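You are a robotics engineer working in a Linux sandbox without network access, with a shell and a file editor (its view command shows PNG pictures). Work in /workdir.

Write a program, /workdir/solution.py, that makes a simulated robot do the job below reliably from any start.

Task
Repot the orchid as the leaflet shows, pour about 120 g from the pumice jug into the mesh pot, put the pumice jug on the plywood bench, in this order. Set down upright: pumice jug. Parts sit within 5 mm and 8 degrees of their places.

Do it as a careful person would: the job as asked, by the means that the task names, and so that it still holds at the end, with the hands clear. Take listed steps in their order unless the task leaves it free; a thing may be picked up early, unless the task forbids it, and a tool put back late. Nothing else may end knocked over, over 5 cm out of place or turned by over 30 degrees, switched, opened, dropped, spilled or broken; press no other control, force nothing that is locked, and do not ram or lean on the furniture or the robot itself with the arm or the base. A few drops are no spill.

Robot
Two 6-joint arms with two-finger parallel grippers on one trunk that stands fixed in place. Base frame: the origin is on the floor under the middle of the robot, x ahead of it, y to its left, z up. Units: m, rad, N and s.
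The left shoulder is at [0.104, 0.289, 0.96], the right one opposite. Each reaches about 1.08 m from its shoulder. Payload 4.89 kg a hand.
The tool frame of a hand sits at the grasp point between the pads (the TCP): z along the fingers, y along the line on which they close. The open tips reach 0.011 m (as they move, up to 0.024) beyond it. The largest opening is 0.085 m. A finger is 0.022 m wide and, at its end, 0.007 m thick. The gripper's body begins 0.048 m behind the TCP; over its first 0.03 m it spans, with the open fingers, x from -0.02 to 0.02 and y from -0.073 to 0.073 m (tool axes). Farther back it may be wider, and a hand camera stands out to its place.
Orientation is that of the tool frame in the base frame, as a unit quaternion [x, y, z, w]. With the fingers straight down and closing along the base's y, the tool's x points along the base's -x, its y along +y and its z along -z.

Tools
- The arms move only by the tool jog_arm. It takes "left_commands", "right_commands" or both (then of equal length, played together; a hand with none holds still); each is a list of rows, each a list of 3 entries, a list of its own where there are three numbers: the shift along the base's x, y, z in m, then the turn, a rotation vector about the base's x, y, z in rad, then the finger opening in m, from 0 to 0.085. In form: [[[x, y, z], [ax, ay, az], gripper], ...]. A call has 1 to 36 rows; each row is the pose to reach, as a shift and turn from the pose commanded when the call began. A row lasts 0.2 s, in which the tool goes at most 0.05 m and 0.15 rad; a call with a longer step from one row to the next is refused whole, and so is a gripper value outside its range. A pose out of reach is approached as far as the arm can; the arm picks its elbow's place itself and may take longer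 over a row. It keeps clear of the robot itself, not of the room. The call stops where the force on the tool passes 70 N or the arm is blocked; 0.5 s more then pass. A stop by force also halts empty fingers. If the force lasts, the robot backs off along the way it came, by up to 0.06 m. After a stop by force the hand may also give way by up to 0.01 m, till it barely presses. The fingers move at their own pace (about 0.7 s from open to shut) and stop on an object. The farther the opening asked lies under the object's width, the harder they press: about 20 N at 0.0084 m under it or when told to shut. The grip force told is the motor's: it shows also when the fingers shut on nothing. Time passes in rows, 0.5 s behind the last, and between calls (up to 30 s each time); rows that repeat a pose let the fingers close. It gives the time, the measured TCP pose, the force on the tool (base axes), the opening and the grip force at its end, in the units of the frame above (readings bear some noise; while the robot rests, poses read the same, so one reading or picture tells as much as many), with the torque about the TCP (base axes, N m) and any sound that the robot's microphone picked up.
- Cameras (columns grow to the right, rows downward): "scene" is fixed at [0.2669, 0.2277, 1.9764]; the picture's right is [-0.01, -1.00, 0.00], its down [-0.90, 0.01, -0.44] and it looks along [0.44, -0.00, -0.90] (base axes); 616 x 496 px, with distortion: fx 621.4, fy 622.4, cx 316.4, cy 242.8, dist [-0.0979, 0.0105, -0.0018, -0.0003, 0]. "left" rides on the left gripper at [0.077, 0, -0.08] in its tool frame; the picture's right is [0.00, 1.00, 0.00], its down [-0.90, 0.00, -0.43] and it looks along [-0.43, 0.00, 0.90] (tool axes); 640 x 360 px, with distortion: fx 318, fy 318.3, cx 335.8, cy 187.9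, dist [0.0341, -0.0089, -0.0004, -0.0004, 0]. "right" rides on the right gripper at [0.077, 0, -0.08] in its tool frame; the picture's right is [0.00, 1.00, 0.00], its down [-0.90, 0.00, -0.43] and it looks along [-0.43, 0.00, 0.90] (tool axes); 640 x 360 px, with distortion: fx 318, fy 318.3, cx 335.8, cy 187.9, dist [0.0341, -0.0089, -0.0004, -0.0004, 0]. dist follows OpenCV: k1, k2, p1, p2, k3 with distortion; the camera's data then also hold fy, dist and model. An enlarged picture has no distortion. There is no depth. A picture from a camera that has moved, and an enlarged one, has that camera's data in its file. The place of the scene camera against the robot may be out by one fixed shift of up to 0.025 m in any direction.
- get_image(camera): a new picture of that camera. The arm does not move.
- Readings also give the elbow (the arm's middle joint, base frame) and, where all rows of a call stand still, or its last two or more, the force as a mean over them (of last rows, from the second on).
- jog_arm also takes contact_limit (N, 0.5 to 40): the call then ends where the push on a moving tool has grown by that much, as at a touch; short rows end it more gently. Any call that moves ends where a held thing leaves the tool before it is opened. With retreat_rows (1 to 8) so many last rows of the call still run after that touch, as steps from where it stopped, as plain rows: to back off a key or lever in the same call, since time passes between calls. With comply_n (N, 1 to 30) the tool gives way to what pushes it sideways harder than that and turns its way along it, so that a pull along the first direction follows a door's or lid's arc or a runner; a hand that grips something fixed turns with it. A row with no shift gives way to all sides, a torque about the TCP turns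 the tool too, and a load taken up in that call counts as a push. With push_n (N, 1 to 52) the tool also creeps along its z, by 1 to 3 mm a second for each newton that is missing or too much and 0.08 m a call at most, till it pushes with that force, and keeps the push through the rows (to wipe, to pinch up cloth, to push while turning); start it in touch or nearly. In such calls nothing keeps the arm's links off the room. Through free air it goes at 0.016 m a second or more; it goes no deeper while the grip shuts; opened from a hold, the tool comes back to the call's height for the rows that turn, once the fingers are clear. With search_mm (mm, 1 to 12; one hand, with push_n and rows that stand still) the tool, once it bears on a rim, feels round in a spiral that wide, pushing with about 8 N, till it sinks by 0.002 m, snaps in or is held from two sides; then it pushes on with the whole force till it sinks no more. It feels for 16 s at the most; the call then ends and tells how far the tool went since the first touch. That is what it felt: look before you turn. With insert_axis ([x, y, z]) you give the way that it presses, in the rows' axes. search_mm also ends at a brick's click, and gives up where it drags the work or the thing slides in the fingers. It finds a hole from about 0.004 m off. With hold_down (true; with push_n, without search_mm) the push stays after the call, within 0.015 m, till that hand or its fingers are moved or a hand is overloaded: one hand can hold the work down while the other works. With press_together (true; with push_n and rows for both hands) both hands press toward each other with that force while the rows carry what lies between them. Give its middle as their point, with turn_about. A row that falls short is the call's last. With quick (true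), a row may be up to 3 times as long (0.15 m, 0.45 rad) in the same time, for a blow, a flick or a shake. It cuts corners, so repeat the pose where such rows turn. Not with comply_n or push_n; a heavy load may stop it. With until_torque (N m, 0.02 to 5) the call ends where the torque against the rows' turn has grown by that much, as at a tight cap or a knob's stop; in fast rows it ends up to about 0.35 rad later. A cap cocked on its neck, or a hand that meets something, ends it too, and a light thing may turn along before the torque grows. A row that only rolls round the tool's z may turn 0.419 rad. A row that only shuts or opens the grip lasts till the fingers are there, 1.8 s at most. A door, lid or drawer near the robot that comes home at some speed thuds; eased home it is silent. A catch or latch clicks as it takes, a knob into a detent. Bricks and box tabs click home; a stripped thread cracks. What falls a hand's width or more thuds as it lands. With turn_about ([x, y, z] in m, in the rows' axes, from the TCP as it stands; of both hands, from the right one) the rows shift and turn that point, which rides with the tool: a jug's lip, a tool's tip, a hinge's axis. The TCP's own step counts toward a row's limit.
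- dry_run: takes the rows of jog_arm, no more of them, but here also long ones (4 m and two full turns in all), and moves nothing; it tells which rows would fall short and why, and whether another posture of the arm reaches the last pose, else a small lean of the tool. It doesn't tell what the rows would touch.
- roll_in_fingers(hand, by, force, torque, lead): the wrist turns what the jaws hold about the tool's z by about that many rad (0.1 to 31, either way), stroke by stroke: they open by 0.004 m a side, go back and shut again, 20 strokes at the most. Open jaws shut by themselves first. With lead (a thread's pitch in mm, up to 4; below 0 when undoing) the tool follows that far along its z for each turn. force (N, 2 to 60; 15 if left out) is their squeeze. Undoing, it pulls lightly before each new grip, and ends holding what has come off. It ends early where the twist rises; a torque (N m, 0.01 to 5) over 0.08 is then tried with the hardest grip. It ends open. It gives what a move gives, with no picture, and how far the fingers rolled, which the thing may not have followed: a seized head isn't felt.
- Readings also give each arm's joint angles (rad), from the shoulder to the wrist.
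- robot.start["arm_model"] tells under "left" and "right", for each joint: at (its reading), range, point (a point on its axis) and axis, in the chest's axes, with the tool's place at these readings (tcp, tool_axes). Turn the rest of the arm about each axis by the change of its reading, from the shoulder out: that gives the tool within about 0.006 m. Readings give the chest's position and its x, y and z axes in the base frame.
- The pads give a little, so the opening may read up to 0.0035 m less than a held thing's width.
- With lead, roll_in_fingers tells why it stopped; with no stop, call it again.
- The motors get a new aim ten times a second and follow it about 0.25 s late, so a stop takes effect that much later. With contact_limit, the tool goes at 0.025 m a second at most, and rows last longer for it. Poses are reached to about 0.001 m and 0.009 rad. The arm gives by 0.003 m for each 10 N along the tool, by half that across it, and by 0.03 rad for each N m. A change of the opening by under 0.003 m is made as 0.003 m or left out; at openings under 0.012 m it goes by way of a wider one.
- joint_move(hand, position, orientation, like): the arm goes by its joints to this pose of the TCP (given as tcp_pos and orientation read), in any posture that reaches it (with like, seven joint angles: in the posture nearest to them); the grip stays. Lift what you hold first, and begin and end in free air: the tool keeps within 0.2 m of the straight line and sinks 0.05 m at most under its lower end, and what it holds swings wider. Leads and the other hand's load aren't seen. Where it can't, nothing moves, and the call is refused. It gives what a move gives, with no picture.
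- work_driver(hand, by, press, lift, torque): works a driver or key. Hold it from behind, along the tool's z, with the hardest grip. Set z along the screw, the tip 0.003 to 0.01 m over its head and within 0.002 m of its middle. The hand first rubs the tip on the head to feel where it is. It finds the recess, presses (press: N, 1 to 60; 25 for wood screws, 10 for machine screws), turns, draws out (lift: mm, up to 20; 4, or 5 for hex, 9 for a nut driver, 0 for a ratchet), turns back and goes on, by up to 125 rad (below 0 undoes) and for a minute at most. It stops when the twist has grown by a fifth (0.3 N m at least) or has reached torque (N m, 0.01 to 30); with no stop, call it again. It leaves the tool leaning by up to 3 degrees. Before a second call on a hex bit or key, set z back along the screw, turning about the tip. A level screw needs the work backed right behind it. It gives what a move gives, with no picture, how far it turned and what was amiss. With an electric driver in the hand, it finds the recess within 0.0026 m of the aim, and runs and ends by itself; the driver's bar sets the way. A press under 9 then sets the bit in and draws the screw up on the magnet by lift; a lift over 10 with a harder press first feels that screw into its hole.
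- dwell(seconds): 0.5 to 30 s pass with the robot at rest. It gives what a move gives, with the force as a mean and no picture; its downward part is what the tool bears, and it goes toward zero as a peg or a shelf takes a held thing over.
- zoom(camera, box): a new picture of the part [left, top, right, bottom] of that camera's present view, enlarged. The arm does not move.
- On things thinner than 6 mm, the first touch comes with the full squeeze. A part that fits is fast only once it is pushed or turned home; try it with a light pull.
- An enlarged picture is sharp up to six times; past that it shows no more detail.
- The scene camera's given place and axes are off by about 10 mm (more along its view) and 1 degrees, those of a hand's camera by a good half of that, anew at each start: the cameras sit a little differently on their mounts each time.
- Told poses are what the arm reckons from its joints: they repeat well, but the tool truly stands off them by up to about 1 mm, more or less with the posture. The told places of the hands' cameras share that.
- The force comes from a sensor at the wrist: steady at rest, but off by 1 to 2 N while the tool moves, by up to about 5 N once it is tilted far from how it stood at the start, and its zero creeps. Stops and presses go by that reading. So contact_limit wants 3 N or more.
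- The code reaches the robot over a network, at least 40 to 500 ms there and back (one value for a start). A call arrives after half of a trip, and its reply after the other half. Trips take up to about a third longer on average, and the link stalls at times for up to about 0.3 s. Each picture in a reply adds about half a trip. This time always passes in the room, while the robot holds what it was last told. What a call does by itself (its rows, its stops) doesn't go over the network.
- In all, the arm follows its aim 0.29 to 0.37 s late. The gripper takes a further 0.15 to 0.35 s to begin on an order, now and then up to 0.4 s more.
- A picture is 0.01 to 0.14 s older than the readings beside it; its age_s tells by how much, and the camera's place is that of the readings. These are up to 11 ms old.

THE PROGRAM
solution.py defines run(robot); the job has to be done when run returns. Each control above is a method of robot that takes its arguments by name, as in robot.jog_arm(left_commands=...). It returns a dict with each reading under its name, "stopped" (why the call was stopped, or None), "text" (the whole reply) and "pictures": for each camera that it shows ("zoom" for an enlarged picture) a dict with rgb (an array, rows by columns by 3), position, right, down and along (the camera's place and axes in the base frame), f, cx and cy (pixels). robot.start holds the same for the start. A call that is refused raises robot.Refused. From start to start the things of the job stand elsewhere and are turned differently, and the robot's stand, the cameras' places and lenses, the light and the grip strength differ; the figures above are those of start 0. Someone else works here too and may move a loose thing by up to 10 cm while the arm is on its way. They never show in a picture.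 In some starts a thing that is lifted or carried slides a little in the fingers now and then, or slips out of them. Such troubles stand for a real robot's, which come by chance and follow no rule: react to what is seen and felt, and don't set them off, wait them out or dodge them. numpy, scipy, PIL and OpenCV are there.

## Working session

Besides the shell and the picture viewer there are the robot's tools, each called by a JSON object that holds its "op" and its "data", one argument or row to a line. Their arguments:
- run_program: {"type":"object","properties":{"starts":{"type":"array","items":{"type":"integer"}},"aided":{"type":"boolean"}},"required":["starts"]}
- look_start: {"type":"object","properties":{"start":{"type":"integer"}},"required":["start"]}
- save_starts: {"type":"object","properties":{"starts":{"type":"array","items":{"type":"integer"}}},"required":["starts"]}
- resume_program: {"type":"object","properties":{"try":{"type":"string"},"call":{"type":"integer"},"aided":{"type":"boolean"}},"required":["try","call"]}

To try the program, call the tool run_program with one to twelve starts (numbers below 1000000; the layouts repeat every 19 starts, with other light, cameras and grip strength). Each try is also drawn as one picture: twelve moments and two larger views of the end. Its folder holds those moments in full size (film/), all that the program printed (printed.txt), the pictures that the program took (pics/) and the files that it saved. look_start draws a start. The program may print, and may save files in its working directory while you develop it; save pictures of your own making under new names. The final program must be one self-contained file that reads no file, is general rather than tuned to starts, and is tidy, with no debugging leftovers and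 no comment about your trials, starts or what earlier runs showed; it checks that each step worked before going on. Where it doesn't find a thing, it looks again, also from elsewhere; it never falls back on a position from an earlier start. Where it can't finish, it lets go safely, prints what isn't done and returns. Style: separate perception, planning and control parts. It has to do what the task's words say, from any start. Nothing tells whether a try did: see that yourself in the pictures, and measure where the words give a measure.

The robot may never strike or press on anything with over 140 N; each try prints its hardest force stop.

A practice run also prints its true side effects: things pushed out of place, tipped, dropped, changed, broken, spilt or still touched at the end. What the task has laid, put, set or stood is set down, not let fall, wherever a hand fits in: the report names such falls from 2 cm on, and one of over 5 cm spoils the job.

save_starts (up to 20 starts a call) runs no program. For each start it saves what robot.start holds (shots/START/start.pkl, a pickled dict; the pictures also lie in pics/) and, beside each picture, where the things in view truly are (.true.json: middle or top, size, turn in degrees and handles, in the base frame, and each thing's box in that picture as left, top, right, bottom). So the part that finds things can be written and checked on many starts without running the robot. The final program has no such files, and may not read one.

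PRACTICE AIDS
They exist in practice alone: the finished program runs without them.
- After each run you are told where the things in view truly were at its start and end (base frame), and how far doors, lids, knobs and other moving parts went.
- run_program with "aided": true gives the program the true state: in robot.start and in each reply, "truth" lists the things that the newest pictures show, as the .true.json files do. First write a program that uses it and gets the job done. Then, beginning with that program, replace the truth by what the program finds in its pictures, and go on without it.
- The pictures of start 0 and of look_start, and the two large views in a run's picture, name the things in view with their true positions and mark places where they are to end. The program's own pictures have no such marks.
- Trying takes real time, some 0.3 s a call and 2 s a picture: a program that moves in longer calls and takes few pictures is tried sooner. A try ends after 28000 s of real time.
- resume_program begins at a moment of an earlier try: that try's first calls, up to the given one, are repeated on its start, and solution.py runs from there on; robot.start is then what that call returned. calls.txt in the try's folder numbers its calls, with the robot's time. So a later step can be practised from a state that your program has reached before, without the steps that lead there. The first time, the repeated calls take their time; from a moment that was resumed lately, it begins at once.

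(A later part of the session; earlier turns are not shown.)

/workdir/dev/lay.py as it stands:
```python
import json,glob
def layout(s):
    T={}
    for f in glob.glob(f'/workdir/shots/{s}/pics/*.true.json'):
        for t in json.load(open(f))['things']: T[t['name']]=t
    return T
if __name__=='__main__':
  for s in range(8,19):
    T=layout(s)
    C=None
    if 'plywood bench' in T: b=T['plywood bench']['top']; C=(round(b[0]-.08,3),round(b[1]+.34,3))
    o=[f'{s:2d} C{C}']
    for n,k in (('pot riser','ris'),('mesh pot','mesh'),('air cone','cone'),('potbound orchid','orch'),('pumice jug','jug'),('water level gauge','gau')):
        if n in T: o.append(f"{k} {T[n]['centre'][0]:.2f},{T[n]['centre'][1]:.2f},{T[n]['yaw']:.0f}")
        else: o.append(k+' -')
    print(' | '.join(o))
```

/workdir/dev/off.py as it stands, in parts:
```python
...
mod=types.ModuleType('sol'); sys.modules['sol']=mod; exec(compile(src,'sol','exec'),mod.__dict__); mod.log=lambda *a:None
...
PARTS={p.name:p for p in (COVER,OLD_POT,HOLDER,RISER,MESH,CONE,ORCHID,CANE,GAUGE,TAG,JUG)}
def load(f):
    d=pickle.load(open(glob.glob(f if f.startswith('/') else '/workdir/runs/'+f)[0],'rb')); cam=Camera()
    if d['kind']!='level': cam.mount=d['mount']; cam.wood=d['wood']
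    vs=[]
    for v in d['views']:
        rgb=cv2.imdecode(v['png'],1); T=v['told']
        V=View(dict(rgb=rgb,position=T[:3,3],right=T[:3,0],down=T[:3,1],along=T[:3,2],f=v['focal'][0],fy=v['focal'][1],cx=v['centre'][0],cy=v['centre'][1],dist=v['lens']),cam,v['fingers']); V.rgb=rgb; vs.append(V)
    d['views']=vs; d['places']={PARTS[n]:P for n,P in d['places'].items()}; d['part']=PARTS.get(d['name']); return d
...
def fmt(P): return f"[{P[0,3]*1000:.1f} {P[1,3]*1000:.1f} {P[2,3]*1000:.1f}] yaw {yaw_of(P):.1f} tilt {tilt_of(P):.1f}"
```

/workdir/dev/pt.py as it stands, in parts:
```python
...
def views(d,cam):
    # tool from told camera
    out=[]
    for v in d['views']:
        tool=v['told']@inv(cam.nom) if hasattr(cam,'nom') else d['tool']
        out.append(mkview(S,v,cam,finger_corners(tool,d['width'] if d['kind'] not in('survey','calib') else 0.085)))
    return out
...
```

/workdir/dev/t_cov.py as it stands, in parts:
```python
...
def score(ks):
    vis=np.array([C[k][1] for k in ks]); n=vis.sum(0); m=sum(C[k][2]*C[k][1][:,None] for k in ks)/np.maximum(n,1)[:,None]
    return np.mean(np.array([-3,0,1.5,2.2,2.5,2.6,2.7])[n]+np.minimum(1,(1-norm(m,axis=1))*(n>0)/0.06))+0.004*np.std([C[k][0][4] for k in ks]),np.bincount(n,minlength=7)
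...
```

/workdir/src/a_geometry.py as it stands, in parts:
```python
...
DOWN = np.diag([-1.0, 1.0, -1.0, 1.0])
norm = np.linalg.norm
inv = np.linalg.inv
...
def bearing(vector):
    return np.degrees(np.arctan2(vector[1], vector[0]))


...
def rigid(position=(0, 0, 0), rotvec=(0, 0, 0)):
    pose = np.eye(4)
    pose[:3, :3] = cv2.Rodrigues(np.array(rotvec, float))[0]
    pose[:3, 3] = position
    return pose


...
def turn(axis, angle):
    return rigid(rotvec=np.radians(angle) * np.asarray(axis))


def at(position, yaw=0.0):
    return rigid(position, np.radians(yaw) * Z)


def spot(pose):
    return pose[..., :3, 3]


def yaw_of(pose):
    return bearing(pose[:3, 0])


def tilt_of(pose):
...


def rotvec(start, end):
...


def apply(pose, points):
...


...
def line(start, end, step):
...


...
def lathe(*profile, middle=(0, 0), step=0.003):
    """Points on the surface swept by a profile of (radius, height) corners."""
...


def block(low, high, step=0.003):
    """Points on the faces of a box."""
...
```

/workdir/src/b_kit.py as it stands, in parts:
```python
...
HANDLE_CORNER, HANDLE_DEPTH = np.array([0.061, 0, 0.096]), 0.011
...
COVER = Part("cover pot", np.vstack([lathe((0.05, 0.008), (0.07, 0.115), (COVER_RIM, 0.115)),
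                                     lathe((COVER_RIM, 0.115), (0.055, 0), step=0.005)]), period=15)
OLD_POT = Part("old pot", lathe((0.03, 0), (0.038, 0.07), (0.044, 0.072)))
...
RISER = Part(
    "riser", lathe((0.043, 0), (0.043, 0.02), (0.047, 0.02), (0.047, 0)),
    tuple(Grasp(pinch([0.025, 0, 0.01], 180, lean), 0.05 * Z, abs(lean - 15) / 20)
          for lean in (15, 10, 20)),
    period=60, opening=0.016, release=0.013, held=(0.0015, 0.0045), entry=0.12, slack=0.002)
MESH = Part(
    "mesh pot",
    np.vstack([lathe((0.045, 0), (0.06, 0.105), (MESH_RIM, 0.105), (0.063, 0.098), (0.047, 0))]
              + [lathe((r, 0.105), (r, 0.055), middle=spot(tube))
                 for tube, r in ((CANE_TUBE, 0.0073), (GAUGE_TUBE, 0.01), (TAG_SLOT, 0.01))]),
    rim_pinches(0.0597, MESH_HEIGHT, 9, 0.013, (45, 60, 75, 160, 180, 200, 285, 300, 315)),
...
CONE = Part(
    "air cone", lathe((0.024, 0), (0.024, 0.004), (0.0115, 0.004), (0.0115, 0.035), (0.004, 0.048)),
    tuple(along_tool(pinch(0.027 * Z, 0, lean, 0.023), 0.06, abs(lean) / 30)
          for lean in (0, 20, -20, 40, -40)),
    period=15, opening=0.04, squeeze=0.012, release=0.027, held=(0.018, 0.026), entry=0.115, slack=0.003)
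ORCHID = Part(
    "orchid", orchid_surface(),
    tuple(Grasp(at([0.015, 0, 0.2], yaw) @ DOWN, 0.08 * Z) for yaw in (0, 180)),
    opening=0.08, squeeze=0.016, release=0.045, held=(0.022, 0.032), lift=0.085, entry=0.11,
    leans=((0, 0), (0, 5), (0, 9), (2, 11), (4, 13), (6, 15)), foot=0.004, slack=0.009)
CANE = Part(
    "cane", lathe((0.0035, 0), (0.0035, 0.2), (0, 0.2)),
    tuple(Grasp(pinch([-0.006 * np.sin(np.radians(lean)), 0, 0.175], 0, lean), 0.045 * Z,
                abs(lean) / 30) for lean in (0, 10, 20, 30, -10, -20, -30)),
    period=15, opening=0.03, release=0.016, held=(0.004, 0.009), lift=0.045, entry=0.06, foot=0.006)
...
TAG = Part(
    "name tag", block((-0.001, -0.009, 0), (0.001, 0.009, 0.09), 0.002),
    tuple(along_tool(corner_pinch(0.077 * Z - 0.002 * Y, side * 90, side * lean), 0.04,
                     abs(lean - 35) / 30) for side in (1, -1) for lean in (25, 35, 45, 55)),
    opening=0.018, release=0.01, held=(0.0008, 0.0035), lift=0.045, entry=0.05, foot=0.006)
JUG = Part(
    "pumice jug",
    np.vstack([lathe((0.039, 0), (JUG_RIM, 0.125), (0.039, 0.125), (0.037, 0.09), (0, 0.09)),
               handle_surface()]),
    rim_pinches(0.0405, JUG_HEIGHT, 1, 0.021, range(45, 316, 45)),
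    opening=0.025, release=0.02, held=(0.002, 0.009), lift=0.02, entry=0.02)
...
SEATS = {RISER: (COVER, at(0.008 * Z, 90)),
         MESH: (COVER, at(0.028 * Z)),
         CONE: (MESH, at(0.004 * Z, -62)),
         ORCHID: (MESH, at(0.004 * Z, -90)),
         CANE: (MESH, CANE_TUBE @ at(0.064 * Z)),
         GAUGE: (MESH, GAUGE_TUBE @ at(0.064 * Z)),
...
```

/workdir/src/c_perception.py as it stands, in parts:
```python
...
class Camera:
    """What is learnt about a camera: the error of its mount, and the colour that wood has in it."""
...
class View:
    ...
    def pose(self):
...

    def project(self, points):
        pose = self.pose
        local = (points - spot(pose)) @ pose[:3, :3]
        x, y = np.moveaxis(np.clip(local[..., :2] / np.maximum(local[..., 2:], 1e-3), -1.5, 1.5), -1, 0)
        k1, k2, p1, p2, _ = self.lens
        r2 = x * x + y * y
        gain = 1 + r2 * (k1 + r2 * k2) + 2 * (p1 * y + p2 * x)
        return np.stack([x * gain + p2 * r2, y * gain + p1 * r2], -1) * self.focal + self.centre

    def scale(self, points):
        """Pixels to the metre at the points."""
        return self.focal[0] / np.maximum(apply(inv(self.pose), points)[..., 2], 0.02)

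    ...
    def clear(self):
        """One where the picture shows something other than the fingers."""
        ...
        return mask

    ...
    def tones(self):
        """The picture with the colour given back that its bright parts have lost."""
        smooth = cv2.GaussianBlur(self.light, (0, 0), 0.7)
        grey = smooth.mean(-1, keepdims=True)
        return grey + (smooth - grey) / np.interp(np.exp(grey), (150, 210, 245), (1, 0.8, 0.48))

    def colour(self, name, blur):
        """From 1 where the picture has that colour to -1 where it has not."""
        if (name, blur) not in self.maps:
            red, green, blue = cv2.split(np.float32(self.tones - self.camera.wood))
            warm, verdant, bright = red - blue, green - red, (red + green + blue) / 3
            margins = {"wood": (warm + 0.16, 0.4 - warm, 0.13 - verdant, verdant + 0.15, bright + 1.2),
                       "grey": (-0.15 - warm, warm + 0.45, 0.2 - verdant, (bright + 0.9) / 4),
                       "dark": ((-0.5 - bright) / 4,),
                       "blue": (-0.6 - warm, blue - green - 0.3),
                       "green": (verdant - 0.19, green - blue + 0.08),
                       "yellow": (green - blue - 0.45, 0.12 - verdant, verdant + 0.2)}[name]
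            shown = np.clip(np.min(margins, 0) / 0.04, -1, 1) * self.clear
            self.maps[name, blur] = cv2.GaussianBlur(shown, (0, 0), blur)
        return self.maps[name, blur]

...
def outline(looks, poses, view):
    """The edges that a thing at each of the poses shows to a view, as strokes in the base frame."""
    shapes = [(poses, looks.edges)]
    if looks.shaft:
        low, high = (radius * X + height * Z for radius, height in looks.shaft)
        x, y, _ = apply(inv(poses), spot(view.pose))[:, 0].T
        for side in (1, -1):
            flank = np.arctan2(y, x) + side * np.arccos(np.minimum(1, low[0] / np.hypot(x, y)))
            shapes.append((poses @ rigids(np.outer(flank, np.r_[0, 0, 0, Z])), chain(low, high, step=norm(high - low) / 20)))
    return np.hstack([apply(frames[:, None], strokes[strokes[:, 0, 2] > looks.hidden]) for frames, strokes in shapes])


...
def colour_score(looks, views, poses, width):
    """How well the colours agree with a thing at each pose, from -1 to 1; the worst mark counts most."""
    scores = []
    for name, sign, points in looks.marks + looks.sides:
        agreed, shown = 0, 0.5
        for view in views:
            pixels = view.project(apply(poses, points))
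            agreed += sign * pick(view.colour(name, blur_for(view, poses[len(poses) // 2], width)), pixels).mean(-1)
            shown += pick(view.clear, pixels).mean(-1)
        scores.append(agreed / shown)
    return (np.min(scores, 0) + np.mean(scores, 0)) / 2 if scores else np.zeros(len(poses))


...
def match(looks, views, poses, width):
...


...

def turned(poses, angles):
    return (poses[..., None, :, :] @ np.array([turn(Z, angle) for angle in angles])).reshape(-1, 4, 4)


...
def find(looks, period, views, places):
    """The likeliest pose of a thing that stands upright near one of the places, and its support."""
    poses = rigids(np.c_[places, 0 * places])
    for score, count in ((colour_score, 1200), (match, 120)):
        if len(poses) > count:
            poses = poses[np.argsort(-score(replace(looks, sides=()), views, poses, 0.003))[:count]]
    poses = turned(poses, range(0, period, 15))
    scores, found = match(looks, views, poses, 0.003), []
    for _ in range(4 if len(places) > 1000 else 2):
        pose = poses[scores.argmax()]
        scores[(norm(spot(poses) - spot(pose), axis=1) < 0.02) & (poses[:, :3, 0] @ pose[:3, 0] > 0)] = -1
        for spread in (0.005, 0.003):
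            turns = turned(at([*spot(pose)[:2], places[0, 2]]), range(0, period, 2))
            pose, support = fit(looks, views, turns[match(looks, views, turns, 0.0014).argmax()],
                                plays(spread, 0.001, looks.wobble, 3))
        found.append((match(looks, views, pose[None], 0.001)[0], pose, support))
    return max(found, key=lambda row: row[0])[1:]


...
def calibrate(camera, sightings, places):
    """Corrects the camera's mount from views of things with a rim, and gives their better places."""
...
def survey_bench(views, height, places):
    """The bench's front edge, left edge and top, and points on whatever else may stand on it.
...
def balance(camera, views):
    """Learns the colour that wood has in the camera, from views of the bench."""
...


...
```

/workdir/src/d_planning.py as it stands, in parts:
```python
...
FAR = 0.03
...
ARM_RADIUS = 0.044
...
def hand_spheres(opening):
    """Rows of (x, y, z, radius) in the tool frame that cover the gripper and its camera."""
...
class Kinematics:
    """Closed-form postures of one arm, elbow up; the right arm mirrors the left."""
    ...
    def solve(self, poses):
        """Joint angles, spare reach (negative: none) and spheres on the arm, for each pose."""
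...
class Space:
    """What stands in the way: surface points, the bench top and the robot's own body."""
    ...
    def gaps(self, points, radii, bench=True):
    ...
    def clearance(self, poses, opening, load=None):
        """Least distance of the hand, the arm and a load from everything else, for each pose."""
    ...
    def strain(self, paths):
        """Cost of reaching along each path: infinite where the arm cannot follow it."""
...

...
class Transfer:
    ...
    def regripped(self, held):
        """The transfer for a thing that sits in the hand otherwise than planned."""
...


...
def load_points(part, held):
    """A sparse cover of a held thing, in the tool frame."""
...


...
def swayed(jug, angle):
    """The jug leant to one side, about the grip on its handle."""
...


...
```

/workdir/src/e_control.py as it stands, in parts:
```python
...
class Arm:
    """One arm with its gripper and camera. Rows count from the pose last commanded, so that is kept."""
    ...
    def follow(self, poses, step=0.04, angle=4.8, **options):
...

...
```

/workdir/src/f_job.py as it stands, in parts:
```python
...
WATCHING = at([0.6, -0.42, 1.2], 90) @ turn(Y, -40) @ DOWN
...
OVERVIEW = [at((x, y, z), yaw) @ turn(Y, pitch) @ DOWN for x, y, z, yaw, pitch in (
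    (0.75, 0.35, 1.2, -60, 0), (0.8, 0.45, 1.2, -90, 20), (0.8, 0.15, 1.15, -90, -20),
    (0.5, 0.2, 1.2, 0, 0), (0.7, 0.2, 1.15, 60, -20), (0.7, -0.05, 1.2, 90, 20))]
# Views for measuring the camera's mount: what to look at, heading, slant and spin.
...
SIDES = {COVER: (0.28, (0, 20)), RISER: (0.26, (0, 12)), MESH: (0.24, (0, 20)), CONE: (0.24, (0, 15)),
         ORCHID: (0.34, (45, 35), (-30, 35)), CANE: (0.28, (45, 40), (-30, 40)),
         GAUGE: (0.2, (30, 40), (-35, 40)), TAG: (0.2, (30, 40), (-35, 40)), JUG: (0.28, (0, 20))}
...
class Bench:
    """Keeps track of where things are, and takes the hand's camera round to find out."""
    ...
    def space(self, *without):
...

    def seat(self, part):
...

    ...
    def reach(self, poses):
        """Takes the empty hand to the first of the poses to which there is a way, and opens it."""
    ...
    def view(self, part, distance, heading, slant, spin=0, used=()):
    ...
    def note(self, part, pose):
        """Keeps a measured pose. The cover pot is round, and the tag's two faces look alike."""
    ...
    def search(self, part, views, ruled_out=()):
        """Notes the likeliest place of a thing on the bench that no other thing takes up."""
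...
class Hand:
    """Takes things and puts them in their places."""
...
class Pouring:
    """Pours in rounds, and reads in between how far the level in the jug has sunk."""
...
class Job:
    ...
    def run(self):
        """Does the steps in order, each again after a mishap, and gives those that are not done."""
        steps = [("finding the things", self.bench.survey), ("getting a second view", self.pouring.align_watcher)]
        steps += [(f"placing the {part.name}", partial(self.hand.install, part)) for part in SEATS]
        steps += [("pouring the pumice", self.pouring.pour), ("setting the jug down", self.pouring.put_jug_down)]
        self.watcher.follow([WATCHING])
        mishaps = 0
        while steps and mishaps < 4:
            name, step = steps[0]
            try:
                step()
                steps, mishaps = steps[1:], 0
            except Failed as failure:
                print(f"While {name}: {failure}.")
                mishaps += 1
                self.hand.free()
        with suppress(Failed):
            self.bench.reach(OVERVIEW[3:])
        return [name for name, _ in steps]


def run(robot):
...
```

```bash
cd /workdir/dev; cat > t2.py <<'E'
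from off import *
import resource
st=pickle.load(open('/workdir/shots/162/start.pkl','rb'))
print(st['left_tcp_pos'],st['left_orientation'],st['left_joint angles'],st['right_tcp_pos'])
for s in range(19):
    t=pickle.load(open(f'/workdir/shots/{s}/start.pkl','rb')); print(s,t['left_tcp_pos'],t['right_tcp_pos'])
d=load('044_start157/d001*'); V=d['views']; cam=V[0].camera; cam.wood=Camera().wood
class A: camera=cam
b=Bench(A); t=time.time(); balance(cam,V); print(np.exp(cam.wood),time.time()-t)
for parts in ((COVER,),(RISER,MESH)):
    for p in parts: t=time.time(); b.search(p,V); print(p.name,fmt(b.places[p]),round(time.time()-t,1),resource.getrusage(0).ru_maxrss//1000)
    b.places=calibrate(cam,list(product(b.places,V)),b.places)
for p in (ORCHID,JUG,CONE,CANE,TAG): t=time.time(); b.search(p,V); print(p.name,fmt(b.places[p]),round(time.time()-t,1),resource.getrusage(0).ru_maxrss//1000)
E
timeout 500 python3 t2.py; ls -la --time-style=full-iso ../runs/044_start156 | head -12
```

```text
[0.6013, 0.4965, 1.1739] [0.001, 1.0, 0.0, 0.0] [-0.389, 0.093, 0.0, 1.395, 1.487, 1.571, -0.389] [0.5419, -0.143, 1.149]
0 [0.5445, 0.4403, 1.2058] [0.4707, -0.0601, 1.1655]
1 [0.5896, 0.4208, 1.1619] [0.4719, -0.0466, 1.1524]
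2 [0.6084, 0.2789, 1.1396] [0.5212, -0.2057, 1.2065]
3 [0.4834, 0.354, 1.1812] [0.5357, -0.1635, 1.1718]
4 [0.4594, 0.321, 1.1688] [0.4677, -0.0807, 1.1417]
5 [0.5085, 0.2363, 1.1795] [0.534, -0.1696, 1.1476]
6 [0.5129, 0.3993, 1.1377] [0.4528, -0.1422, 1.2102]
7 [0.5608, 0.2555, 1.1458] [0.4533, -0.1388, 1.2004]
8 [0.6146, 0.4599, 1.1169] [0.4705, -0.0609, 1.1347]
9 [0.6127, 0.4324, 1.1636] [0.5343, -0.1693, 1.1538]
10 [0.4394, 0.3478, 1.2037] [0.4615, -0.1097, 1.2198]
11 [0.5032, 0.2475, 1.218] [0.456, -0.1332, 1.1845]
12 [0.4845, 0.2818, 1.1367] [0.5351, -0.1671, 1.1763]
13 [0.4906, 0.2716, 1.2037] [0.4473, -0.1587, 1.216]
14 [0.5796, 0.4092, 1.1348] [0.5311, -0.1806, 1.1463]
15 [0.4913, 0.4409, 1.1232] [0.4651, -0.0876, 1.2063]
16 [0.5109, 0.2309, 1.1598] [0.5183, -0.2109, 1.1795]
17 [0.5194, 0.2104, 1.1442] [0.4589, -0.1208, 1.1754]
18 [0.496, 0.2611, 1.1496] [0.467, -0.0826, 1.1975]
[227.1 182.5 131.6] 0.21766018867492676
cover pot [784.7 160.1 740.7] yaw 0.0 tilt 0.0 4.4 247
riser [549.4 -35.8 728.2] yaw 40.5 tilt 0.0 6.8 337
mesh pot [784.2 -10.7 728.7] yaw -85.8 tilt 0.0 7.7 443
orchid [735.3 336.8 738.2] yaw -71.8 tilt 0.6 5.4 443
pumice jug [716.1 -151.4 735.9] yaw 5.3 tilt 0.0 10.7 688
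air cone [646.3 147.3 734.4] yaw 6.0 tilt 0.0 3.3 688
cane [634.3 351.3 740.9] yaw 14.0 tilt 2.1 4.6 688
name tag [633.6 250.4 741.0] yaw -179.5 tilt 1.0 3.0 688
total 6668
drwxr-xr-x   4 agent agent    4096 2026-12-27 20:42:12.126316388 +0000 .
drwxr-xr-x 128 agent agent    4096 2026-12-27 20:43:16.638319109 +0000 ..
-rw-r--r--   1 agent agent     470 1970-01-01 00:00:00.000000000 +0000 calls.txt
-rw-r--r--   1 agent agent 2023511 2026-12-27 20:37:01.130303271 +0000 d001_survey_all.pkl
-rw-r--r--   1 agent agent 2797048 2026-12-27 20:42:03.736415578 +0000 d002_calib_all.pkl
-rw-r--r--   1 agent agent  406210 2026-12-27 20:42:06.157913550 +0000 d003_align_cover.pkl
drwxr-xr-x   2 agent agent    4096 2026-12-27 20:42:12.114316388 +0000 film
-rw-r--r--   1 agent agent 1476492 1970-01-01 00:00:00.000000000 +0000 film.png
-rw-r--r--   1 agent agent     690 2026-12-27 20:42:06.142316136 +0000 log.txt
drwxr-xr-x   2 agent agent    4096 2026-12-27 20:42:05.897864304 +0000 pics
-rw-r--r--   1 agent agent      29 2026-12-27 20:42:06.157913550 +0000 printed.txt
```

```bash
cd /workdir; dmesg 2>/dev/null | grep -i "oom\|killed" | tail -3; cd dev; cat > t2.py <<'E'
from off import *
import resource,cProfile,pstats,tracemalloc
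d=load('044_start157/d001*'); V=d['views']; cam=V[0].camera; cam.wood=Camera().wood
class A: camera=cam
b=Bench(A); balance(cam,V); print('base',resource.getrusage(0).ru_maxrss//1000)
def go():
    for parts in ((COVER,),(RISER,MESH)):
        for p in parts: t=time.time(); b.search(p,V); print(p.name,fmt(b.places[p]),round(time.time()-t,1),resource.getrusage(0).ru_maxrss//1000)
        b.places=calibrate(cam,list(product(b.places,V)),b.places)
    for p in (ORCHID,JUG,CONE,CANE,TAG): t=time.time(); b.search(p,V); print(p.name,fmt(b.places[p]),round(time.time()-t,1),resource.getrusage(0).ru_maxrss//1000)
cProfile.run('go()','/tmp/p'); pstats.Stats('/tmp/p').sort_stats('tottime').print_stats(10)
print(sum(m.nbytes for v in V for m in v.maps.values())/1e6,[(k,m.dtype) for k,m in V[0].maps.items() if not isinstance(k,tuple)],len(V[0].maps))
E
python3 t2.py | cut -c1-170
```

```text
base 215
cover pot [784.7 160.1 740.7] yaw 0.0 tilt 0.0 4.8 249
riser [549.4 -35.8 728.2] yaw 40.5 tilt 0.0 7.3 335
mesh pot [784.2 -10.7 728.7] yaw -85.8 tilt 0.0 7.8 447
orchid [735.3 336.8 738.2] yaw -71.8 tilt 0.6 5.5 447
pumice jug [716.1 -151.4 735.9] yaw 5.3 tilt 0.0 11.0 698
air cone [646.3 147.3 734.4] yaw 6.0 tilt 0.0 3.6 698
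cane [634.3 351.3 740.9] yaw 14.0 tilt 2.1 5.3 698
name tag [633.6 250.4 741.0] yaw -179.5 tilt 1.0 3.2 698
Sun Dec 27 20:50:14 2026    /tmp/p

         9357035 function calls (9349391 primitive calls) in 53.794 seconds

   Ordered by: internal time
   List reduced from 332 to 10 due to restriction <10>

   ncalls  tottime  percall  cumtime  percall filename:lineno(function)
    42622   16.647    0.000   18.387    0.000 sol:420(project)
   114958   13.096    0.000   13.272    0.000 sol:85(apply)
    23388    9.014    0.000    9.014    0.000 {built-in method scipy.ndimage._nd_image.geometric_transform}
      784    2.749    0.004   35.025    0.045 sol:526(edge_score)
     1105    0.868    0.001    0.868    0.001 {GaussianBlur}
    82353    0.711    0.000    0.711    0.000 {method 'reduce' of 'numpy.ufunc' objects}
    34840    0.568    0.000   14.561    0.000 sol:496(outline)
    47140    0.495    0.000    0.822    0.000 sol:53(rigids)


195.3792 [(1.4142135623730951, dtype('complex64')), (0.7071067811865476, dtype('complex64')), (1.0, dtype('complex64')), (2.0, dtype('complex64'))] 28
```

```bash
cd /workdir; python3 - <<'E'
p='src/c_perception.py'; s=open(p).read()
old=s[s.index("    def project(self, points):"):s.index("    def scale(self, points):")]
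new='''    def project(self, points):
        inverse = inv(self.pose)
        local = inverse[:3, :3] @ points.reshape(-1, 3).T + inverse[:3, 3:]
        x, y = np.clip(local[:2] / np.maximum(local[2], 1e-3), -1.5, 1.5)
        k1, k2, p1, p2, _ = self.lens
        r2 = x * x + y * y
        gain = 1 + r2 * (k1 + r2 * k2) + 2 * (p1 * y + p2 * x)
        pixels = np.array([x * gain + p2 * r2, y * gain + p1 * r2]) * self.focal[:, None] + self.centre[:, None]
        return pixels.T.reshape(*points.shape[:-1], 2)

'''
s=s.replace(old,new)
s=s.replace('''    return np.hstack([apply(frames[:, None], strokes[strokes[:, 0, 2] > looks.hidden]) for frames, strokes in shapes])
''','''    points = [apply(frames, strokes[strokes[:, 0, 2] > looks.hidden].reshape(-1, 3)) for frames, strokes in shapes]
    return np.hstack(points).reshape(len(poses), -1, 2, 3)
''')
s=s.replace("return grey + (smooth - grey) / np.interp(np.exp(grey), (150, 210, 245), (1, 0.8, 0.48))","return np.float32(grey + (smooth - grey) / np.interp(np.exp(grey), (150, 210, 245), (1, 0.8, 0.48)))")
s=s.replace("cv2.split(np.float32(self.tones - self.camera.wood))","cv2.split(self.tones - np.float32(self.camera.wood))")
# chunked scoring
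s=s.replace('''def turned(poses, angles):''','''def in_batches(score, looks, views, poses):
    """Coarse scores of many poses, worked out a few at a time to save memory."""
    batches = np.array_split(poses, 1 + len(poses) // 500)
    return np.concatenate([score(looks, views, batch, 0.003) for batch in batches])


def turned(poses, angles):''')
s=s.replace("np.argsort(-score(replace(looks, sides=()), views, poses, 0.003))[:count]","np.argsort(-in_batches(score, replace(looks, sides=()), views, poses))[:count]")
s=s.replace("scores, found = match(looks, views, poses, 0.003), []","scores, found = in_batches(match, looks, views, poses), []")
s=s.replace('''    return max(found, key=lambda row: row[0])[1:]
''','''    for view in views:
        view.maps.clear()
    return max(found, key=lambda row: row[0])[1:]
''')
open(p,'w').write(s)
E
cd dev; python3 t2.py | cut -c1-170
```

```text
base 176
cover pot [784.7 160.2 740.8] yaw 0.0 tilt 0.0 3.8 245
riser [549.3 -35.9 728.4] yaw 40.4 tilt 0.0 5.4 308
mesh pot [784.2 -10.7 728.9] yaw -86.0 tilt 0.0 5.6 308
orchid [735.4 336.8 737.9] yaw -71.8 tilt 0.6 4.0 318
pumice jug [716.1 -151.4 735.7] yaw 5.1 tilt 0.0 8.7 318
air cone [646.3 147.3 734.3] yaw 6.0 tilt 0.0 2.9 318
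cane [634.6 351.3 740.5] yaw 14.0 tilt 2.1 5.0 318
name tag [632.3 249.9 740.7] yaw -178.7 tilt 1.8 2.4 318
Sun Dec 27 20:51:11 2026    /tmp/p

         10125436 function calls (10117340 primitive calls) in 42.368 seconds

   Ordered by: internal time
   List reduced from 338 to 10 due to restriction <10>

   ncalls  tottime  percall  cumtime  percall filename:lineno(function)
    32352   10.252    0.000   10.252    0.000 {built-in method scipy.ndimage._nd_image.geometric_transform}
   127504    6.397    0.000    6.609    0.000 sol:85(apply)
    47972    5.953    0.000    7.652    0.000 sol:420(project)
    94510    2.042    0.000    2.042    0.000 {method 'reduce' of 'numpy.ufunc' objects}
      820    2.031    0.002   22.276    0.027 sol:528(edge_score)
     1930    1.736    0.001    1.736    0.001 {GaussianBlur}
    12048    1.284    0.000    2.015    0.000 sol:449(colour)
    35924    0.689    0.000    8.398    0.000 sol:497(outline)
    49208    0.569    0.000    0.941    0.000 sol:53(rigids)


0.0 [] 0
```

```bash
cd /workdir; python3 - <<'E'
p='src/f_job.py'; s=open(p).read()
s=s.replace('''    (0.75, 0.35, 1.2, -60, 0), (0.8, 0.45, 1.2, -90, 20), (0.8, 0.15, 1.15, -90, -20),
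    (0.5, 0.2, 1.2, 0, 0), (0.7, 0.2, 1.15, 60, -20), (0.7, -0.05, 1.2, 90, 20))]''','''    (0.5, 0.2, 1.2, 0, 0), (0.7, 0.2, 1.15, 60, -20), (0.7, -0.05, 1.2, 90, 20),
    (0.75, 0.35, 1.2, -60, 0), (0.8, 0.45, 1.2, -90, 20), (0.8, 0.15, 1.15, -90, -20))]''')
s=s.replace('''        self.watcher.follow([WATCHING])
''','''        self.watcher.follow([WATCHING])
        self.arm.follow(OVERVIEW[:1])
''')
s=s.replace("self.bench.reach(OVERVIEW[3:])","self.bench.reach(OVERVIEW)")
open(p,'w').write(s)
E
cd dev; cat world0.py; cat > mkworlds.py <<'E'
from off import *
W={}
for f in sorted(glob.glob('/workdir/runs/04[2-5]*/d002_calib*')):
    s=int(f.split('/')[3].split('start')[1]); d=load(f.replace('d002_calib','d001_survey')); c=load(f); V=d['views']; cam=V[0].camera; cam.wood=Camera().wood; balance(cam,V); cam.mount=c['mount']
    C=spot(c['places'][COVER]); e,cl=survey_bench(V,C[2],c['places'])
    W[s]=dict(edges=e,clutter=cl,places={p.name:P for p,P in c['places'].items()})
pickle.dump(W,open('worlds.pkl','wb')); print(sorted(W),sorted({s%19 for s in W}))
E
python3 mkworlds.py
```

```text
import sys,json,glob,pickle,time
sys.path.insert(0,'/workdir/dev')
from lay import layout
np.set_printoptions(precision=3,suppress=True,linewidth=200)
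TRUTH={RISER:'pot riser',MESH:'mesh pot',CONE:'air cone',ORCHID:'potbound orchid',CANE:'green cane',GAUGE:'water level gauge',TAG:'yellow name tag',JUG:'pumice jug'}
def true_pose(part,t):
    c=np.array(t['centre']); c[2]=t['foot_top_z'][0]; y=t['yaw']
    if part is JUG: c=c-0.019*toward(y)
    if part is ORCHID: c=c+0.0043*toward(y)-0.004*Z
    if part is MESH: y+=90
    if part is TAG: y-=90
    return at(c,y)
def true_world(T):
    W={p:true_pose(p,T[n]) for p,n in TRUTH.items() if n in T}
    g=spot(W[GAUGE]); C=np.array([round(g[0]+0.145,2),round(g[1]-0.14-0.001,2)+0.001,0.74])
    W[COVER]=at(C); W[HOLDER]=at(C+[-0.145,0.14,0])
    if ORCHID in W: W[OLD_POT]=at(np.r_[spot(W[ORCHID])[:2],0.74])
    return W,np.array([C[0]-0.265,C[1]+0.374,0.74]),block(C+[-0.2,-0.7,0],C+[0.1,-0.385,0.125],0.01)
[101, 103, 110, 114, 115, 116, 118, 119, 121, 123, 136, 152, 153, 154, 155, 156, 158, 159, 160, 161, 163, 164, 165, 166, 167, 168, 169, 170] [0, 1, 2, 3, 4, 5, 6, 7, 8, 9, 11, 12, 13, 14, 15, 16, 17, 18]
```

```bash
cd /workdir/dev; cat > sim.py <<'E'
"""kinematic dry run: sim.py [pour|all] seeds-per-world [worlds...]"""
from off import *
import io,contextlib
WORLDS=pickle.load(open('/workdir/dev/worlds.pkl','rb'))
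START=pickle.load(open('/workdir/shots/0/start.pkl','rb'))
class FV:
    def __init__(s,pose): s.pose=pose
class Rb:
    start=START; Refused=KeyError
S={}
def play(a,poses,**o):
    poses=np.array(poses); sp=a.kinematics.solve(poses)[1]
    S['rows']+=len(poses)+3
    if a.side=='left':
        h=S['job'].hand; pl=h.plan
        gap=S['true'].gaps(apply(poses,hand_spheres(max(a.opening,0.01))[:,:3]),hand_spheres(max(a.opening,0.01))[:,3],False).min()
        gap=min(gap,S['true'].gaps(a.kinematics.solve(poses)[2],ARM_RADIUS,False).min())
        if pl is not None: gap=min(gap,S['true'].gaps(apply(poses,load_points(pl.part,pl.held)),0,False).min())
        S['gap']=min(S['gap'],gap)
        if sp.min()<-0.004: S['notes'].append(f'SHORT {sp.min():.3f}')
    a.aim=poses[-1]; a.at=a.aim; return True
Arm.play=play
_p=Arm.pose; Arm.pose=lambda a: getattr(a,'at',None) if hasattr(a,'at') else _p(a)
Arm.width=lambda a: a.opening if S['job'].hand.plan is None else np.mean(S['job'].hand.plan.part.held)
Arm.holds=lambda a,p: a.opening==p.squeeze
Arm.picture=lambda a,pts=None: FV(a.pose()@a.lens)
def measure(b,part,aside=0):
    distance,*sides=SIDES[part]; views=[]
    for heading,slant in sides: views.append(b.view(part,distance,heading+aside,slant,used=[spot(v.pose) for v in views]))
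    b.note(part,at(S['rng'].normal(size=3)*[0.0005,0.0005,0.0003])@b.places[part]); return True
Bench.measure=measure; Bench.still_there=lambda b,p:True
Hand.check_grip=lambda h:None
Hand.lower=lambda h:h.arm.follow(h.plan.entry,0.01)
def watch(p):
    if S['slide'] and S['rng'].random()<0.06:
        r=S['rng']; p.held=at((r.normal()*0.003,0,r.normal()*0.003))@p.held@at(HANDLE_CORNER)@turn(Y,r.uniform(-3,9))@at(-HANDLE_CORNER)
    plan=p.hand.plan; seen=p.held; slide=norm(apply(seen,HANDLE_CORNER)-HANDLE_DEPTH*Z)
    p.firm=slide<0.009 and np.degrees(norm(rotvec(seen,plan.held)))<9
    p.hand.plan=plan.regripped(at(spot(seen)-spot(plan.held))@plan.held)
Pouring.watch_jug=watch
mod.enlarged=lambda *a:START['pictures']['scene']
def level(v,j):
    S['n']+=1; return 0.07-[0,100,120,120][min(S['n']-1,3)]/2520
mod.pumice_level=level
_take=Hand.take
def take(h,p,o):
    _take(h,p,o); S['takes'].append(p.name[:4]+('%+d'%round(tilt_of(h.arm.aim)-90) if p.name=='pumice jug' and tilt_of(h.arm.aim)<120 else '')+('@%.0f,%.0f'%tuple((spot(h.plan.goal)-S['C'])[:2]*100) if p==JUG else ''))
Hand.take=take
RAD={RISER:0.05,MESH:0.07,CONE:0.027,JUG:0.065,ORCHID:0.09,COVER:0.078}
def shuffle(b,rng,parts):
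    C=spot(b.places[COVER])
    for p in parts:
        for _ in range(300):
            q=spot(b.places[p])+np.r_[rng.uniform(-0.08,0.08,2),0]; P=at(q,rng.uniform(-180,180) if p!=ORCHID else rng.uniform(-125,-60))
            pts=apply(P,p.surface[::7]); sp=b.space(p,OLD_POT)
            if sp.tree.query(pts)[0].min()>0.02 and pts[:,0].min()>C[0]-0.255 and C[1]-0.37<pts[:,1].min() and q[1]<C[1]+0.3 and q[0]<C[0]+0.14 and norm((q-C)[:2])>0.1: b.note(p,P); break
def one(w,seed,mode):
    W=WORLDS[w]; rng=np.random.default_rng(seed*1000+w); S.update(rows=0,gap=1,notes=[],takes=[],n=0,rng=rng,slide=seed>0)
    j=Job(Rb); S['job']=j; b=j.bench; b.places={PARTS[n]:P for n,P in W['places'].items()}; b.edges=W['edges']; b.clutter=W['clutter']; C=S['C']=spot(b.places[COVER])
    S['true']=Space(b.arm.kinematics,b.edges,[block(C+[-0.147,-0.75,0],C+[-0.113,-0.389,0.035],0.005)]+[lathe((0.006,0),(0.006,h),middle=(C+(-0.13,-0.415-0.052*k,0))[:2])+C[2]*Z for k,h in enumerate((0.083,0.129,0.113,0.099))])
    if seed: shuffle(b,rng,(JUG,RISER,MESH,CONE,ORCHID))
    jug=b.places[JUG]
    Bench.survey=lambda b:None; Pouring.align_watcher=lambda p:None
    if mode=='pour':
        for p in SEATS: b.places[p]=b.seat(p)
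        Hand.install=lambda h,p:None
    out=io.StringIO(); t=time.time()
    with contextlib.redirect_stdout(out): und=j.run()
    msgs=dict(Counter(out.getvalue().splitlines()+S['notes']))
    takes=[t for t in S['takes'] if t.startswith('pumi')]; extra=len(S['takes'])-len(takes)-(7 if mode=='all' else 0)
    print(w,seed,'C %.2f %.2f'%tuple(C[:2]),'jug %.0f,%.0f/%.0f'%(*(spot(jug)-C)[:2]*100,yaw_of(jug)),'FAIL' if und else 'ok',' '.join(t[4:] for t in takes[:4]),f'+{extra}' if extra else '','gap %.0f'%(S['gap']*1000) if S['gap']<0.02 else '','%.0fs'%(time.time()-t),msgs or '',flush=True)
if __name__=='__main__':
    mode=sys.argv[1]; seeds=eval(sys.argv[2]); ws=list(map(int,sys.argv[3:])) or sorted(WORLDS)
    from multiprocessing import Pool
    with Pool(2) as P: P.starmap(one,[(w,s,mode) for s in seeds for w in ws],1)
E
time python3 sim.py pour "[0]" | cut -c1-220
```

```text
101 0 C 0.88 0.16 jug -10,-20/-121 ok @-19,-32 -10@-19,-32   6s 
110 0 C 0.83 0.26 jug -14,-30/-148 FAIL @-15,-30 +0@-15,-30 +0@-15,-30 +0@-15,-30   8s {'While pouring the pumice: there is no room to look into the jug.': 4}
114 0 C 0.88 0.26 jug -11,-32/111 FAIL @-16,-32 -5@-16,-32 -5@-16,-32 -5@-16,-32   8s {'While pouring the pumice: there is no room to look into the jug.': 4}
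103 0 C 0.68 0.21 jug -0,-14/-1 ok @-4,-17 +15@-4,-17   29s 
115 0 C 0.78 0.26 jug -16,-26/-84 ok @-15,-32 +5@-15,-32   8s 
116 0 C 0.78 0.16 jug -13,-27/-179 ok +5@-13,-27   4s 
118 0 C 0.73 0.26 jug -14,-33/174 ok @-12,-33 +10@-12,-33  gap 17 9s 
119 0 C 0.78 0.16 jug -6,-31/6 ok @-15,-31 +0@-15,-31   7s 
121 0 C 0.68 0.16 jug -22,-28/35 ok @-17,-28 +15@-17,-28   10s 
123 0 C 0.68 0.16 jug -15,-32/-97 ok @-17,-29 +10@-17,-29  gap 13 10s 
136 0 C 0.73 0.16 jug -17,-32/20 ok @-17,-32 +10@-17,-32   8s 
152 0 C 0.88 0.26 jug -11,-32/112 FAIL @-15,-32 -5@-15,-32 -5@-15,-33 -5@-15,-33   8s {'While pouring the pumice: there is no room to look into the jug.': 4}
154 0 C 0.78 0.16 jug -13,-26/-179 ok +5@-13,-26   4s 
153 0 C 0.78 0.26 jug -16,-26/-83 ok @-15,-32 +5@-15,-32   8s 
155 0 C 0.73 0.16 jug -17,-32/19 ok @-17,-32 +10@-17,-32   8s 
156 0 C 0.73 0.26 jug -14,-33/176 ok @-12,-33 +10@-12,-33  gap 17 9s 
158 0 C 0.88 0.16 jug -10,-21/-125 FAIL @-18,-33 -15@-18,-32 -15@-18,-33 -15@-18,-33   9s {'While pouring the pumice: there is no room to look into the jug.': 4}
159 0 C 0.68 0.16 jug -22,-28/34 ok @-17,-28 +15@-17,-28   10s 
161 0 C 0.68 0.16 jug -15,-33/50 ok @-17,-29 +10@-17,-30   10s 
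163 0 C 0.78 0.16 jug -14,-31/178 ok +5@-14,-31   5s 
164 0 C 0.88 0.16 jug -16,-29/-83 FAIL @-18,-32 -15@-18,-32 -15@-18,-32 -15@-18,-32   8s {'While pouring the pumice: there is no room to look into the jug.': 4}
165 0 C 0.78 0.16 jug -18,-31/-14 ok @-17,-31 +0@-18,-30   7s 
166 0 C 0.83 0.21 jug -14,-31/89 ok @-15,-31 +0@-15,-31   6s 
160 0 C 0.68 0.21 jug -0,-14/-2 ok @-4,-17 +15@-4,-17   40s 
168 0 C 0.73 0.16 jug -15,-30/-129 ok @-17,-30 +10@-17,-30   8s 
167 0 C 0.83 0.26 jug -14,-30/-148 FAIL @-15,-30 +0@-15,-30 +0@-15,-30 +0@-15,-30   9s {'While pouring the pumice: there is no room to look into the jug.': 4}
170 0 C 0.88 0.16 jug -10,-24/76 FAIL    2s {'While pouring the pumice: there is no way to move the pumice jug.': 4}
169 0 C 0.73 0.16 jug -18,-32/32 ok @-17,-32 +10@-17,-32   8s 
real	2m17.361s
user	4m24.915s
sys	0m0.311s
```

```bash
cd /workdir/dev; cat > t2.py <<'E'
from off import *
for s in list(range(19))+[162]:
    t=pickle.load(open(f'/workdir/shots/{s}/start.pkl','rb')); p=t['pictures']['scene']; print(s,np.array(p['position'])*100,np.array(p['along'])*100,round(p['f']),p['rgb'].shape[:2],np.array(t['chest position'])*100,end=' | ' if s%2==0 else '\n')
print()
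WORLDS=pickle.load(open('/workdir/dev/worlds.pkl','rb')); st=pickle.load(open('/workdir/shots/0/start.pkl','rb')); K=Kinematics(st,'left'); eye=np.array(st['pictures']['scene']['position'])
for w,dip in ((110,0),(114,-5),(158,-15),(119,-5),(121,15),(115,5)):
    W=WORLDS[w]; P={PARTS[n]:x for n,x in W['places'].items()}
    for p,(h,x) in SEATS.items(): P[p]=P[h]@x
    space=Space(K,W['edges'],[W['clutter']]+[apply(x,p.surface) for p,x in P.items() if p!=JUG]); near=spot(P[COVER])
    held=inv(at(HANDLE_CORNER, 180) @ turn(Y, dip - 90) @ DOWN @ at(-HANDLE_DEPTH * Z)); load=load_points(JUG,held); rows=[]
    for x, y, z, aside in product((-0.28,-0.22, -0.16, -0.1), (-0.34,-0.27,-0.2, -0.13, -0.06, 0), (0.22, 0.28, 0.34,0.4), (-40,-20, 0, 20,40)):
        place = near + (x, y, z)
        axis = np.cross(Z, eye - place)
        lean = axis / norm(axis) * np.arctan2(norm(axis), (eye - place)[2])
        upright, halfway, leant = (rigid(place, share * lean) @ at(-0.1 * Z, bearing(space.arm.base - place) + aside) for share in (0, 0.5, 1))
        tools = np.array([swayed(upright, angle) for angle in (60, 30, 0, -35, 0)]+ [halfway, swayed(leant, -8), swayed(leant, 8)]) @ inv(held)
        sight = cKDTree(line(place + 0.05 * Z, eye, 0.02)).query(space.arm.solve(tools[-1])[2])[0].min()
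        cl=space.clearance(tools, 0.012, load); room=min(cl.min(),sight-0.1); s=space.strain(tools)
        rows.append((s+200*(FAR-room)+norm((x,y,z))+abs(aside)/100,x,y,z,aside,s,cl.min()*1000,cl.argmin(),sight*1000))
    rows.sort(); print(w,dip,near*100,sum(r[0]<5 for r in rows))
    for r in rows[:4]: print('    ',' '.join('%.2f'%v for v in r))
E
python3 t2.py
```

```text
0 [ 26.7  22.8 197.6] [ 43.8  -0.5 -89.9] 621 (496, 616) [ 0.  0. 96.] | 1 [  2.5  -0.8 148.2] [ 71.6  -5.1 -69.6] 297 (496, 616) [ 0.  0. 96.]
2 [ 38.5 -12.4 194.1] [ 27.5  17.1 -94.6] 584 (496, 616) [ 0. -0. 96.] | 3 [ -8.4 -73.8 141. ] [ 59.1  68.  -43.4] 621 (496, 616) [-0.  0. 96.]
4 [  2.1  -0.8 147.8] [ 68.8  -5.2 -72.4] 361 (496, 616) [-0. -0. 96.] | 5 [  2.2   2.3 148.2] [ 69.8  14.7 -70.1] 338 (496, 616) [ 0.  0. 96.]
6 [ 49.1 -12.8 196.2] [ 24.7  23.6 -94. ] 566 (496, 616) [-0.  0. 96.] | 7 [ -8.3 -22.3 158.6] [ 63.2  32.8 -70.2] 621 (496, 616) [-0.  0. 96.]
8 [ 22.4  40.6 206.1] [ 30.5 -25.1 -91.9] 621 (496, 616) [-0. -0. 96.] | 9 [ 24.2  -7.1 197.1] [ 28.5   8.6 -95.5] 571 (496, 616) [-0. -0. 96.]
10 [ 45.6 -55.9 128. ] [ 27.3  83.5 -47.8] 481 (496, 616) [-0.  0. 96.] | 11 [ 20.9 -50.9 127.2] [ 57.9  70.9 -40.4] 527 (496, 616) [ 0. -0. 96.]
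12 [ 54.6 -44.9 160.5] [ 36.3  52.2 -77.2] 575 (496, 616) [ 0.  0. 96.] | 13 [ 47.6 -43.5 168.4] [ 31.2  48.  -82. ] 578 (496, 616) [ 0. -0. 96.]
14 [ 54.1 -58.4 130.5] [ 24.3  83.5 -49.3] 525 (496, 616) [-0. -0. 96.] | 15 [ 22.3 -25.6 216.3] [ 39.   33.5 -85.8] 621 (496, 616) [-0. -0. 96.]
16 [ -0.9 -21.7 159.9] [ 63.7  31.7 -70.3] 621 (496, 616) [-0. -0. 96.] | 17 [ 41.1 -61.6 118.3] [ 28.   88.  -38.4] 464 (496, 616) [-0. -0. 96.]
18 [ 46.7 -19.6 182.9] [ 28.4  31.3 -90.6] 519 (496, 616) [ 0. -0. 96.] | 162 [ 31.9  -7.7 189.8] [ 28.4  18.8 -94. ] 578 (496, 616) [-0. -0. 96.] | 
110 0 [83.  26.1 74. ] 20
     0.63 -0.10 -0.34 0.40 0.00 0.09 30.00 0.00 343.31
     0.71 -0.10 -0.34 0.34 20.00 0.02 30.00 0.00 341.07
     0.73 -0.10 -0.34 0.40 20.00 0.00 30.00 0.00 342.26
     0.77 -0.10 -0.27 0.40 20.00 0.07 30.00 0.00 341.41
114 -5 [87.9 26.2 73.8] 15
     0.56 -0.10 -0.34 0.40 0.00 0.02 30.00 0.00 347.40
     0.73 -0.10 -0.34 0.40 20.00 0.00 30.00 0.00 346.35
     0.75 -0.10 -0.27 0.40 20.00 0.06 30.00 0.00 345.70
     0.85 -0.16 -0.34 0.40 20.00 0.10 30.00 0.00 344.80
158 -15 [88.  16.  74.1] 10
     0.59 -0.16 -0.34 0.40 0.00 0.04 30.00 0.00 351.89
     0.73 -0.10 -0.27 0.40 20.00 0.03 30.00 0.00 350.69
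     0.75 -0.16 -0.34 0.40 20.00 0.00 30.00 0.00 350.15
     0.93 -0.10 -0.20 0.40 20.00 0.27 30.00 0.00 347.76
119 -5 [78.  16.2 73.8] 13
     0.64 -0.10 -0.34 0.40 0.00 0.11 30.00 0.00 346.94
     0.69 -0.10 -0.34 0.34 20.00 0.00 30.00 0.00 344.12
     0.73 -0.10 -0.34 0.40 20.00 0.00 30.00 0.00 345.22
     0.83 -0.16 -0.34 0.40 20.00 0.08 30.00 0.00 342.10
121 15 [68.  16.1 73.9] 59
     0.41 -0.10 0.00 0.40 0.00 0.00 30.00 0.00 319.14
     0.42 -0.10 -0.06 0.40 0.00 0.00 30.00 0.00 320.28
     0.43 -0.10 -0.13 0.40 0.00 0.00 30.00 0.00 321.90
     0.43 -0.16 -0.06 0.40 0.00 0.00 30.00 0.00 317.84
115 5 [78.  26.1 74. ] 32
     0.59 -0.10 -0.34 0.40 0.00 0.06 30.00 0.00 338.47
     0.70 -0.10 -0.27 0.40 20.00 0.01 30.00 0.00 336.32
     0.71 -0.10 -0.34 0.34 20.00 0.01 30.00 0.00 336.17
     0.73 -0.10 -0.34 0.40 20.00 0.00 30.00 0.00 337.40
```

```bash
cd /workdir/dev; cat > t2.py <<'E'
from off import *
st=pickle.load(open('/workdir/shots/0/start.pkl','rb')); K=Kinematics(st,'left'); KR=Kinematics(st,'right')
class R: start=st
lens=Arm(R,'right').lens
space=Space(K,np.array([0.3,0.53,0.74]),[np.zeros((1,3))]); rows=[]
helds=[inv(at(HANDLE_CORNER, 180) @ turn(Y, dip - 90) @ DOWN @ at(-HANDLE_DEPTH * Z)) for dip in range(-30,36,5)]
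for x,y,z,yaw in product((0.6,0.65,0.7,0.75,0.8),(-0.25,-0.2,-0.15,-0.1,-0.05),(0.94,0.98,1.02,1.06),range(130,200,10)):
    up=at((x,y,z),yaw); T=np.array([[swayed(up,a)@inv(h) for a in (60,30,0,-35)] for h in helds])
    sp=K.solve(T)[1].min(1); cl=space.clearance(T,0.012).min(1); ok=(sp>0.005)&(cl>0.015)
    rows.append((-ok.sum(),-np.sort(sp)[2],x,y,z,yaw,''.join('#' if o else '.' for o in ok)))
rows.sort()
for r in rows[:14]: print(r[0],'%.3f'%-r[1],*r[2:])
for z in (0.94,0.98,1.02):
    for r in [r for r in rows if r[4]==z][:4]: print(r[0],'%.3f'%-r[1],*r[2:])
E
python3 t2.py
```

```text
-14 0.109 0.8 -0.1 1.06 160 ##############
-14 0.108 0.7 -0.25 1.06 150 ##############
-14 0.107 0.7 -0.25 1.02 150 ##############
-14 0.106 0.75 -0.2 1.06 150 ##############
-14 0.105 0.75 -0.2 1.02 150 ##############
-14 0.102 0.7 -0.2 1.06 150 ##############
-14 0.102 0.8 -0.15 1.06 150 ##############
-14 0.101 0.8 -0.15 1.02 160 ##############
-14 0.101 0.8 -0.15 1.06 160 ##############
-14 0.101 0.8 -0.15 0.98 160 ##############
-14 0.100 0.8 -0.2 0.94 150 ##############
-14 0.100 0.8 -0.2 0.98 150 ##############
-14 0.100 0.8 -0.2 1.02 150 ##############
-14 0.100 0.8 -0.2 1.06 150 ##############
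-14 0.100 0.8 -0.2 0.94 150 ##############
-14 0.096 0.75 -0.25 0.94 150 ##############
-14 0.092 0.8 -0.15 0.94 160 ##############
-14 0.087 0.7 -0.25 0.94 150 ##############
-14 0.101 0.8 -0.15 0.98 160 ##############
-14 0.100 0.8 -0.2 0.98 150 ##############
-14 0.100 0.75 -0.25 0.98 150 ##############
-14 0.096 0.7 -0.25 0.98 150 ##############
-14 0.107 0.7 -0.25 1.02 150 ##############
-14 0.105 0.75 -0.2 1.02 150 ##############
-14 0.101 0.8 -0.15 1.02 160 ##############
-14 0.100 0.8 -0.2 1.02 150 ##############
```

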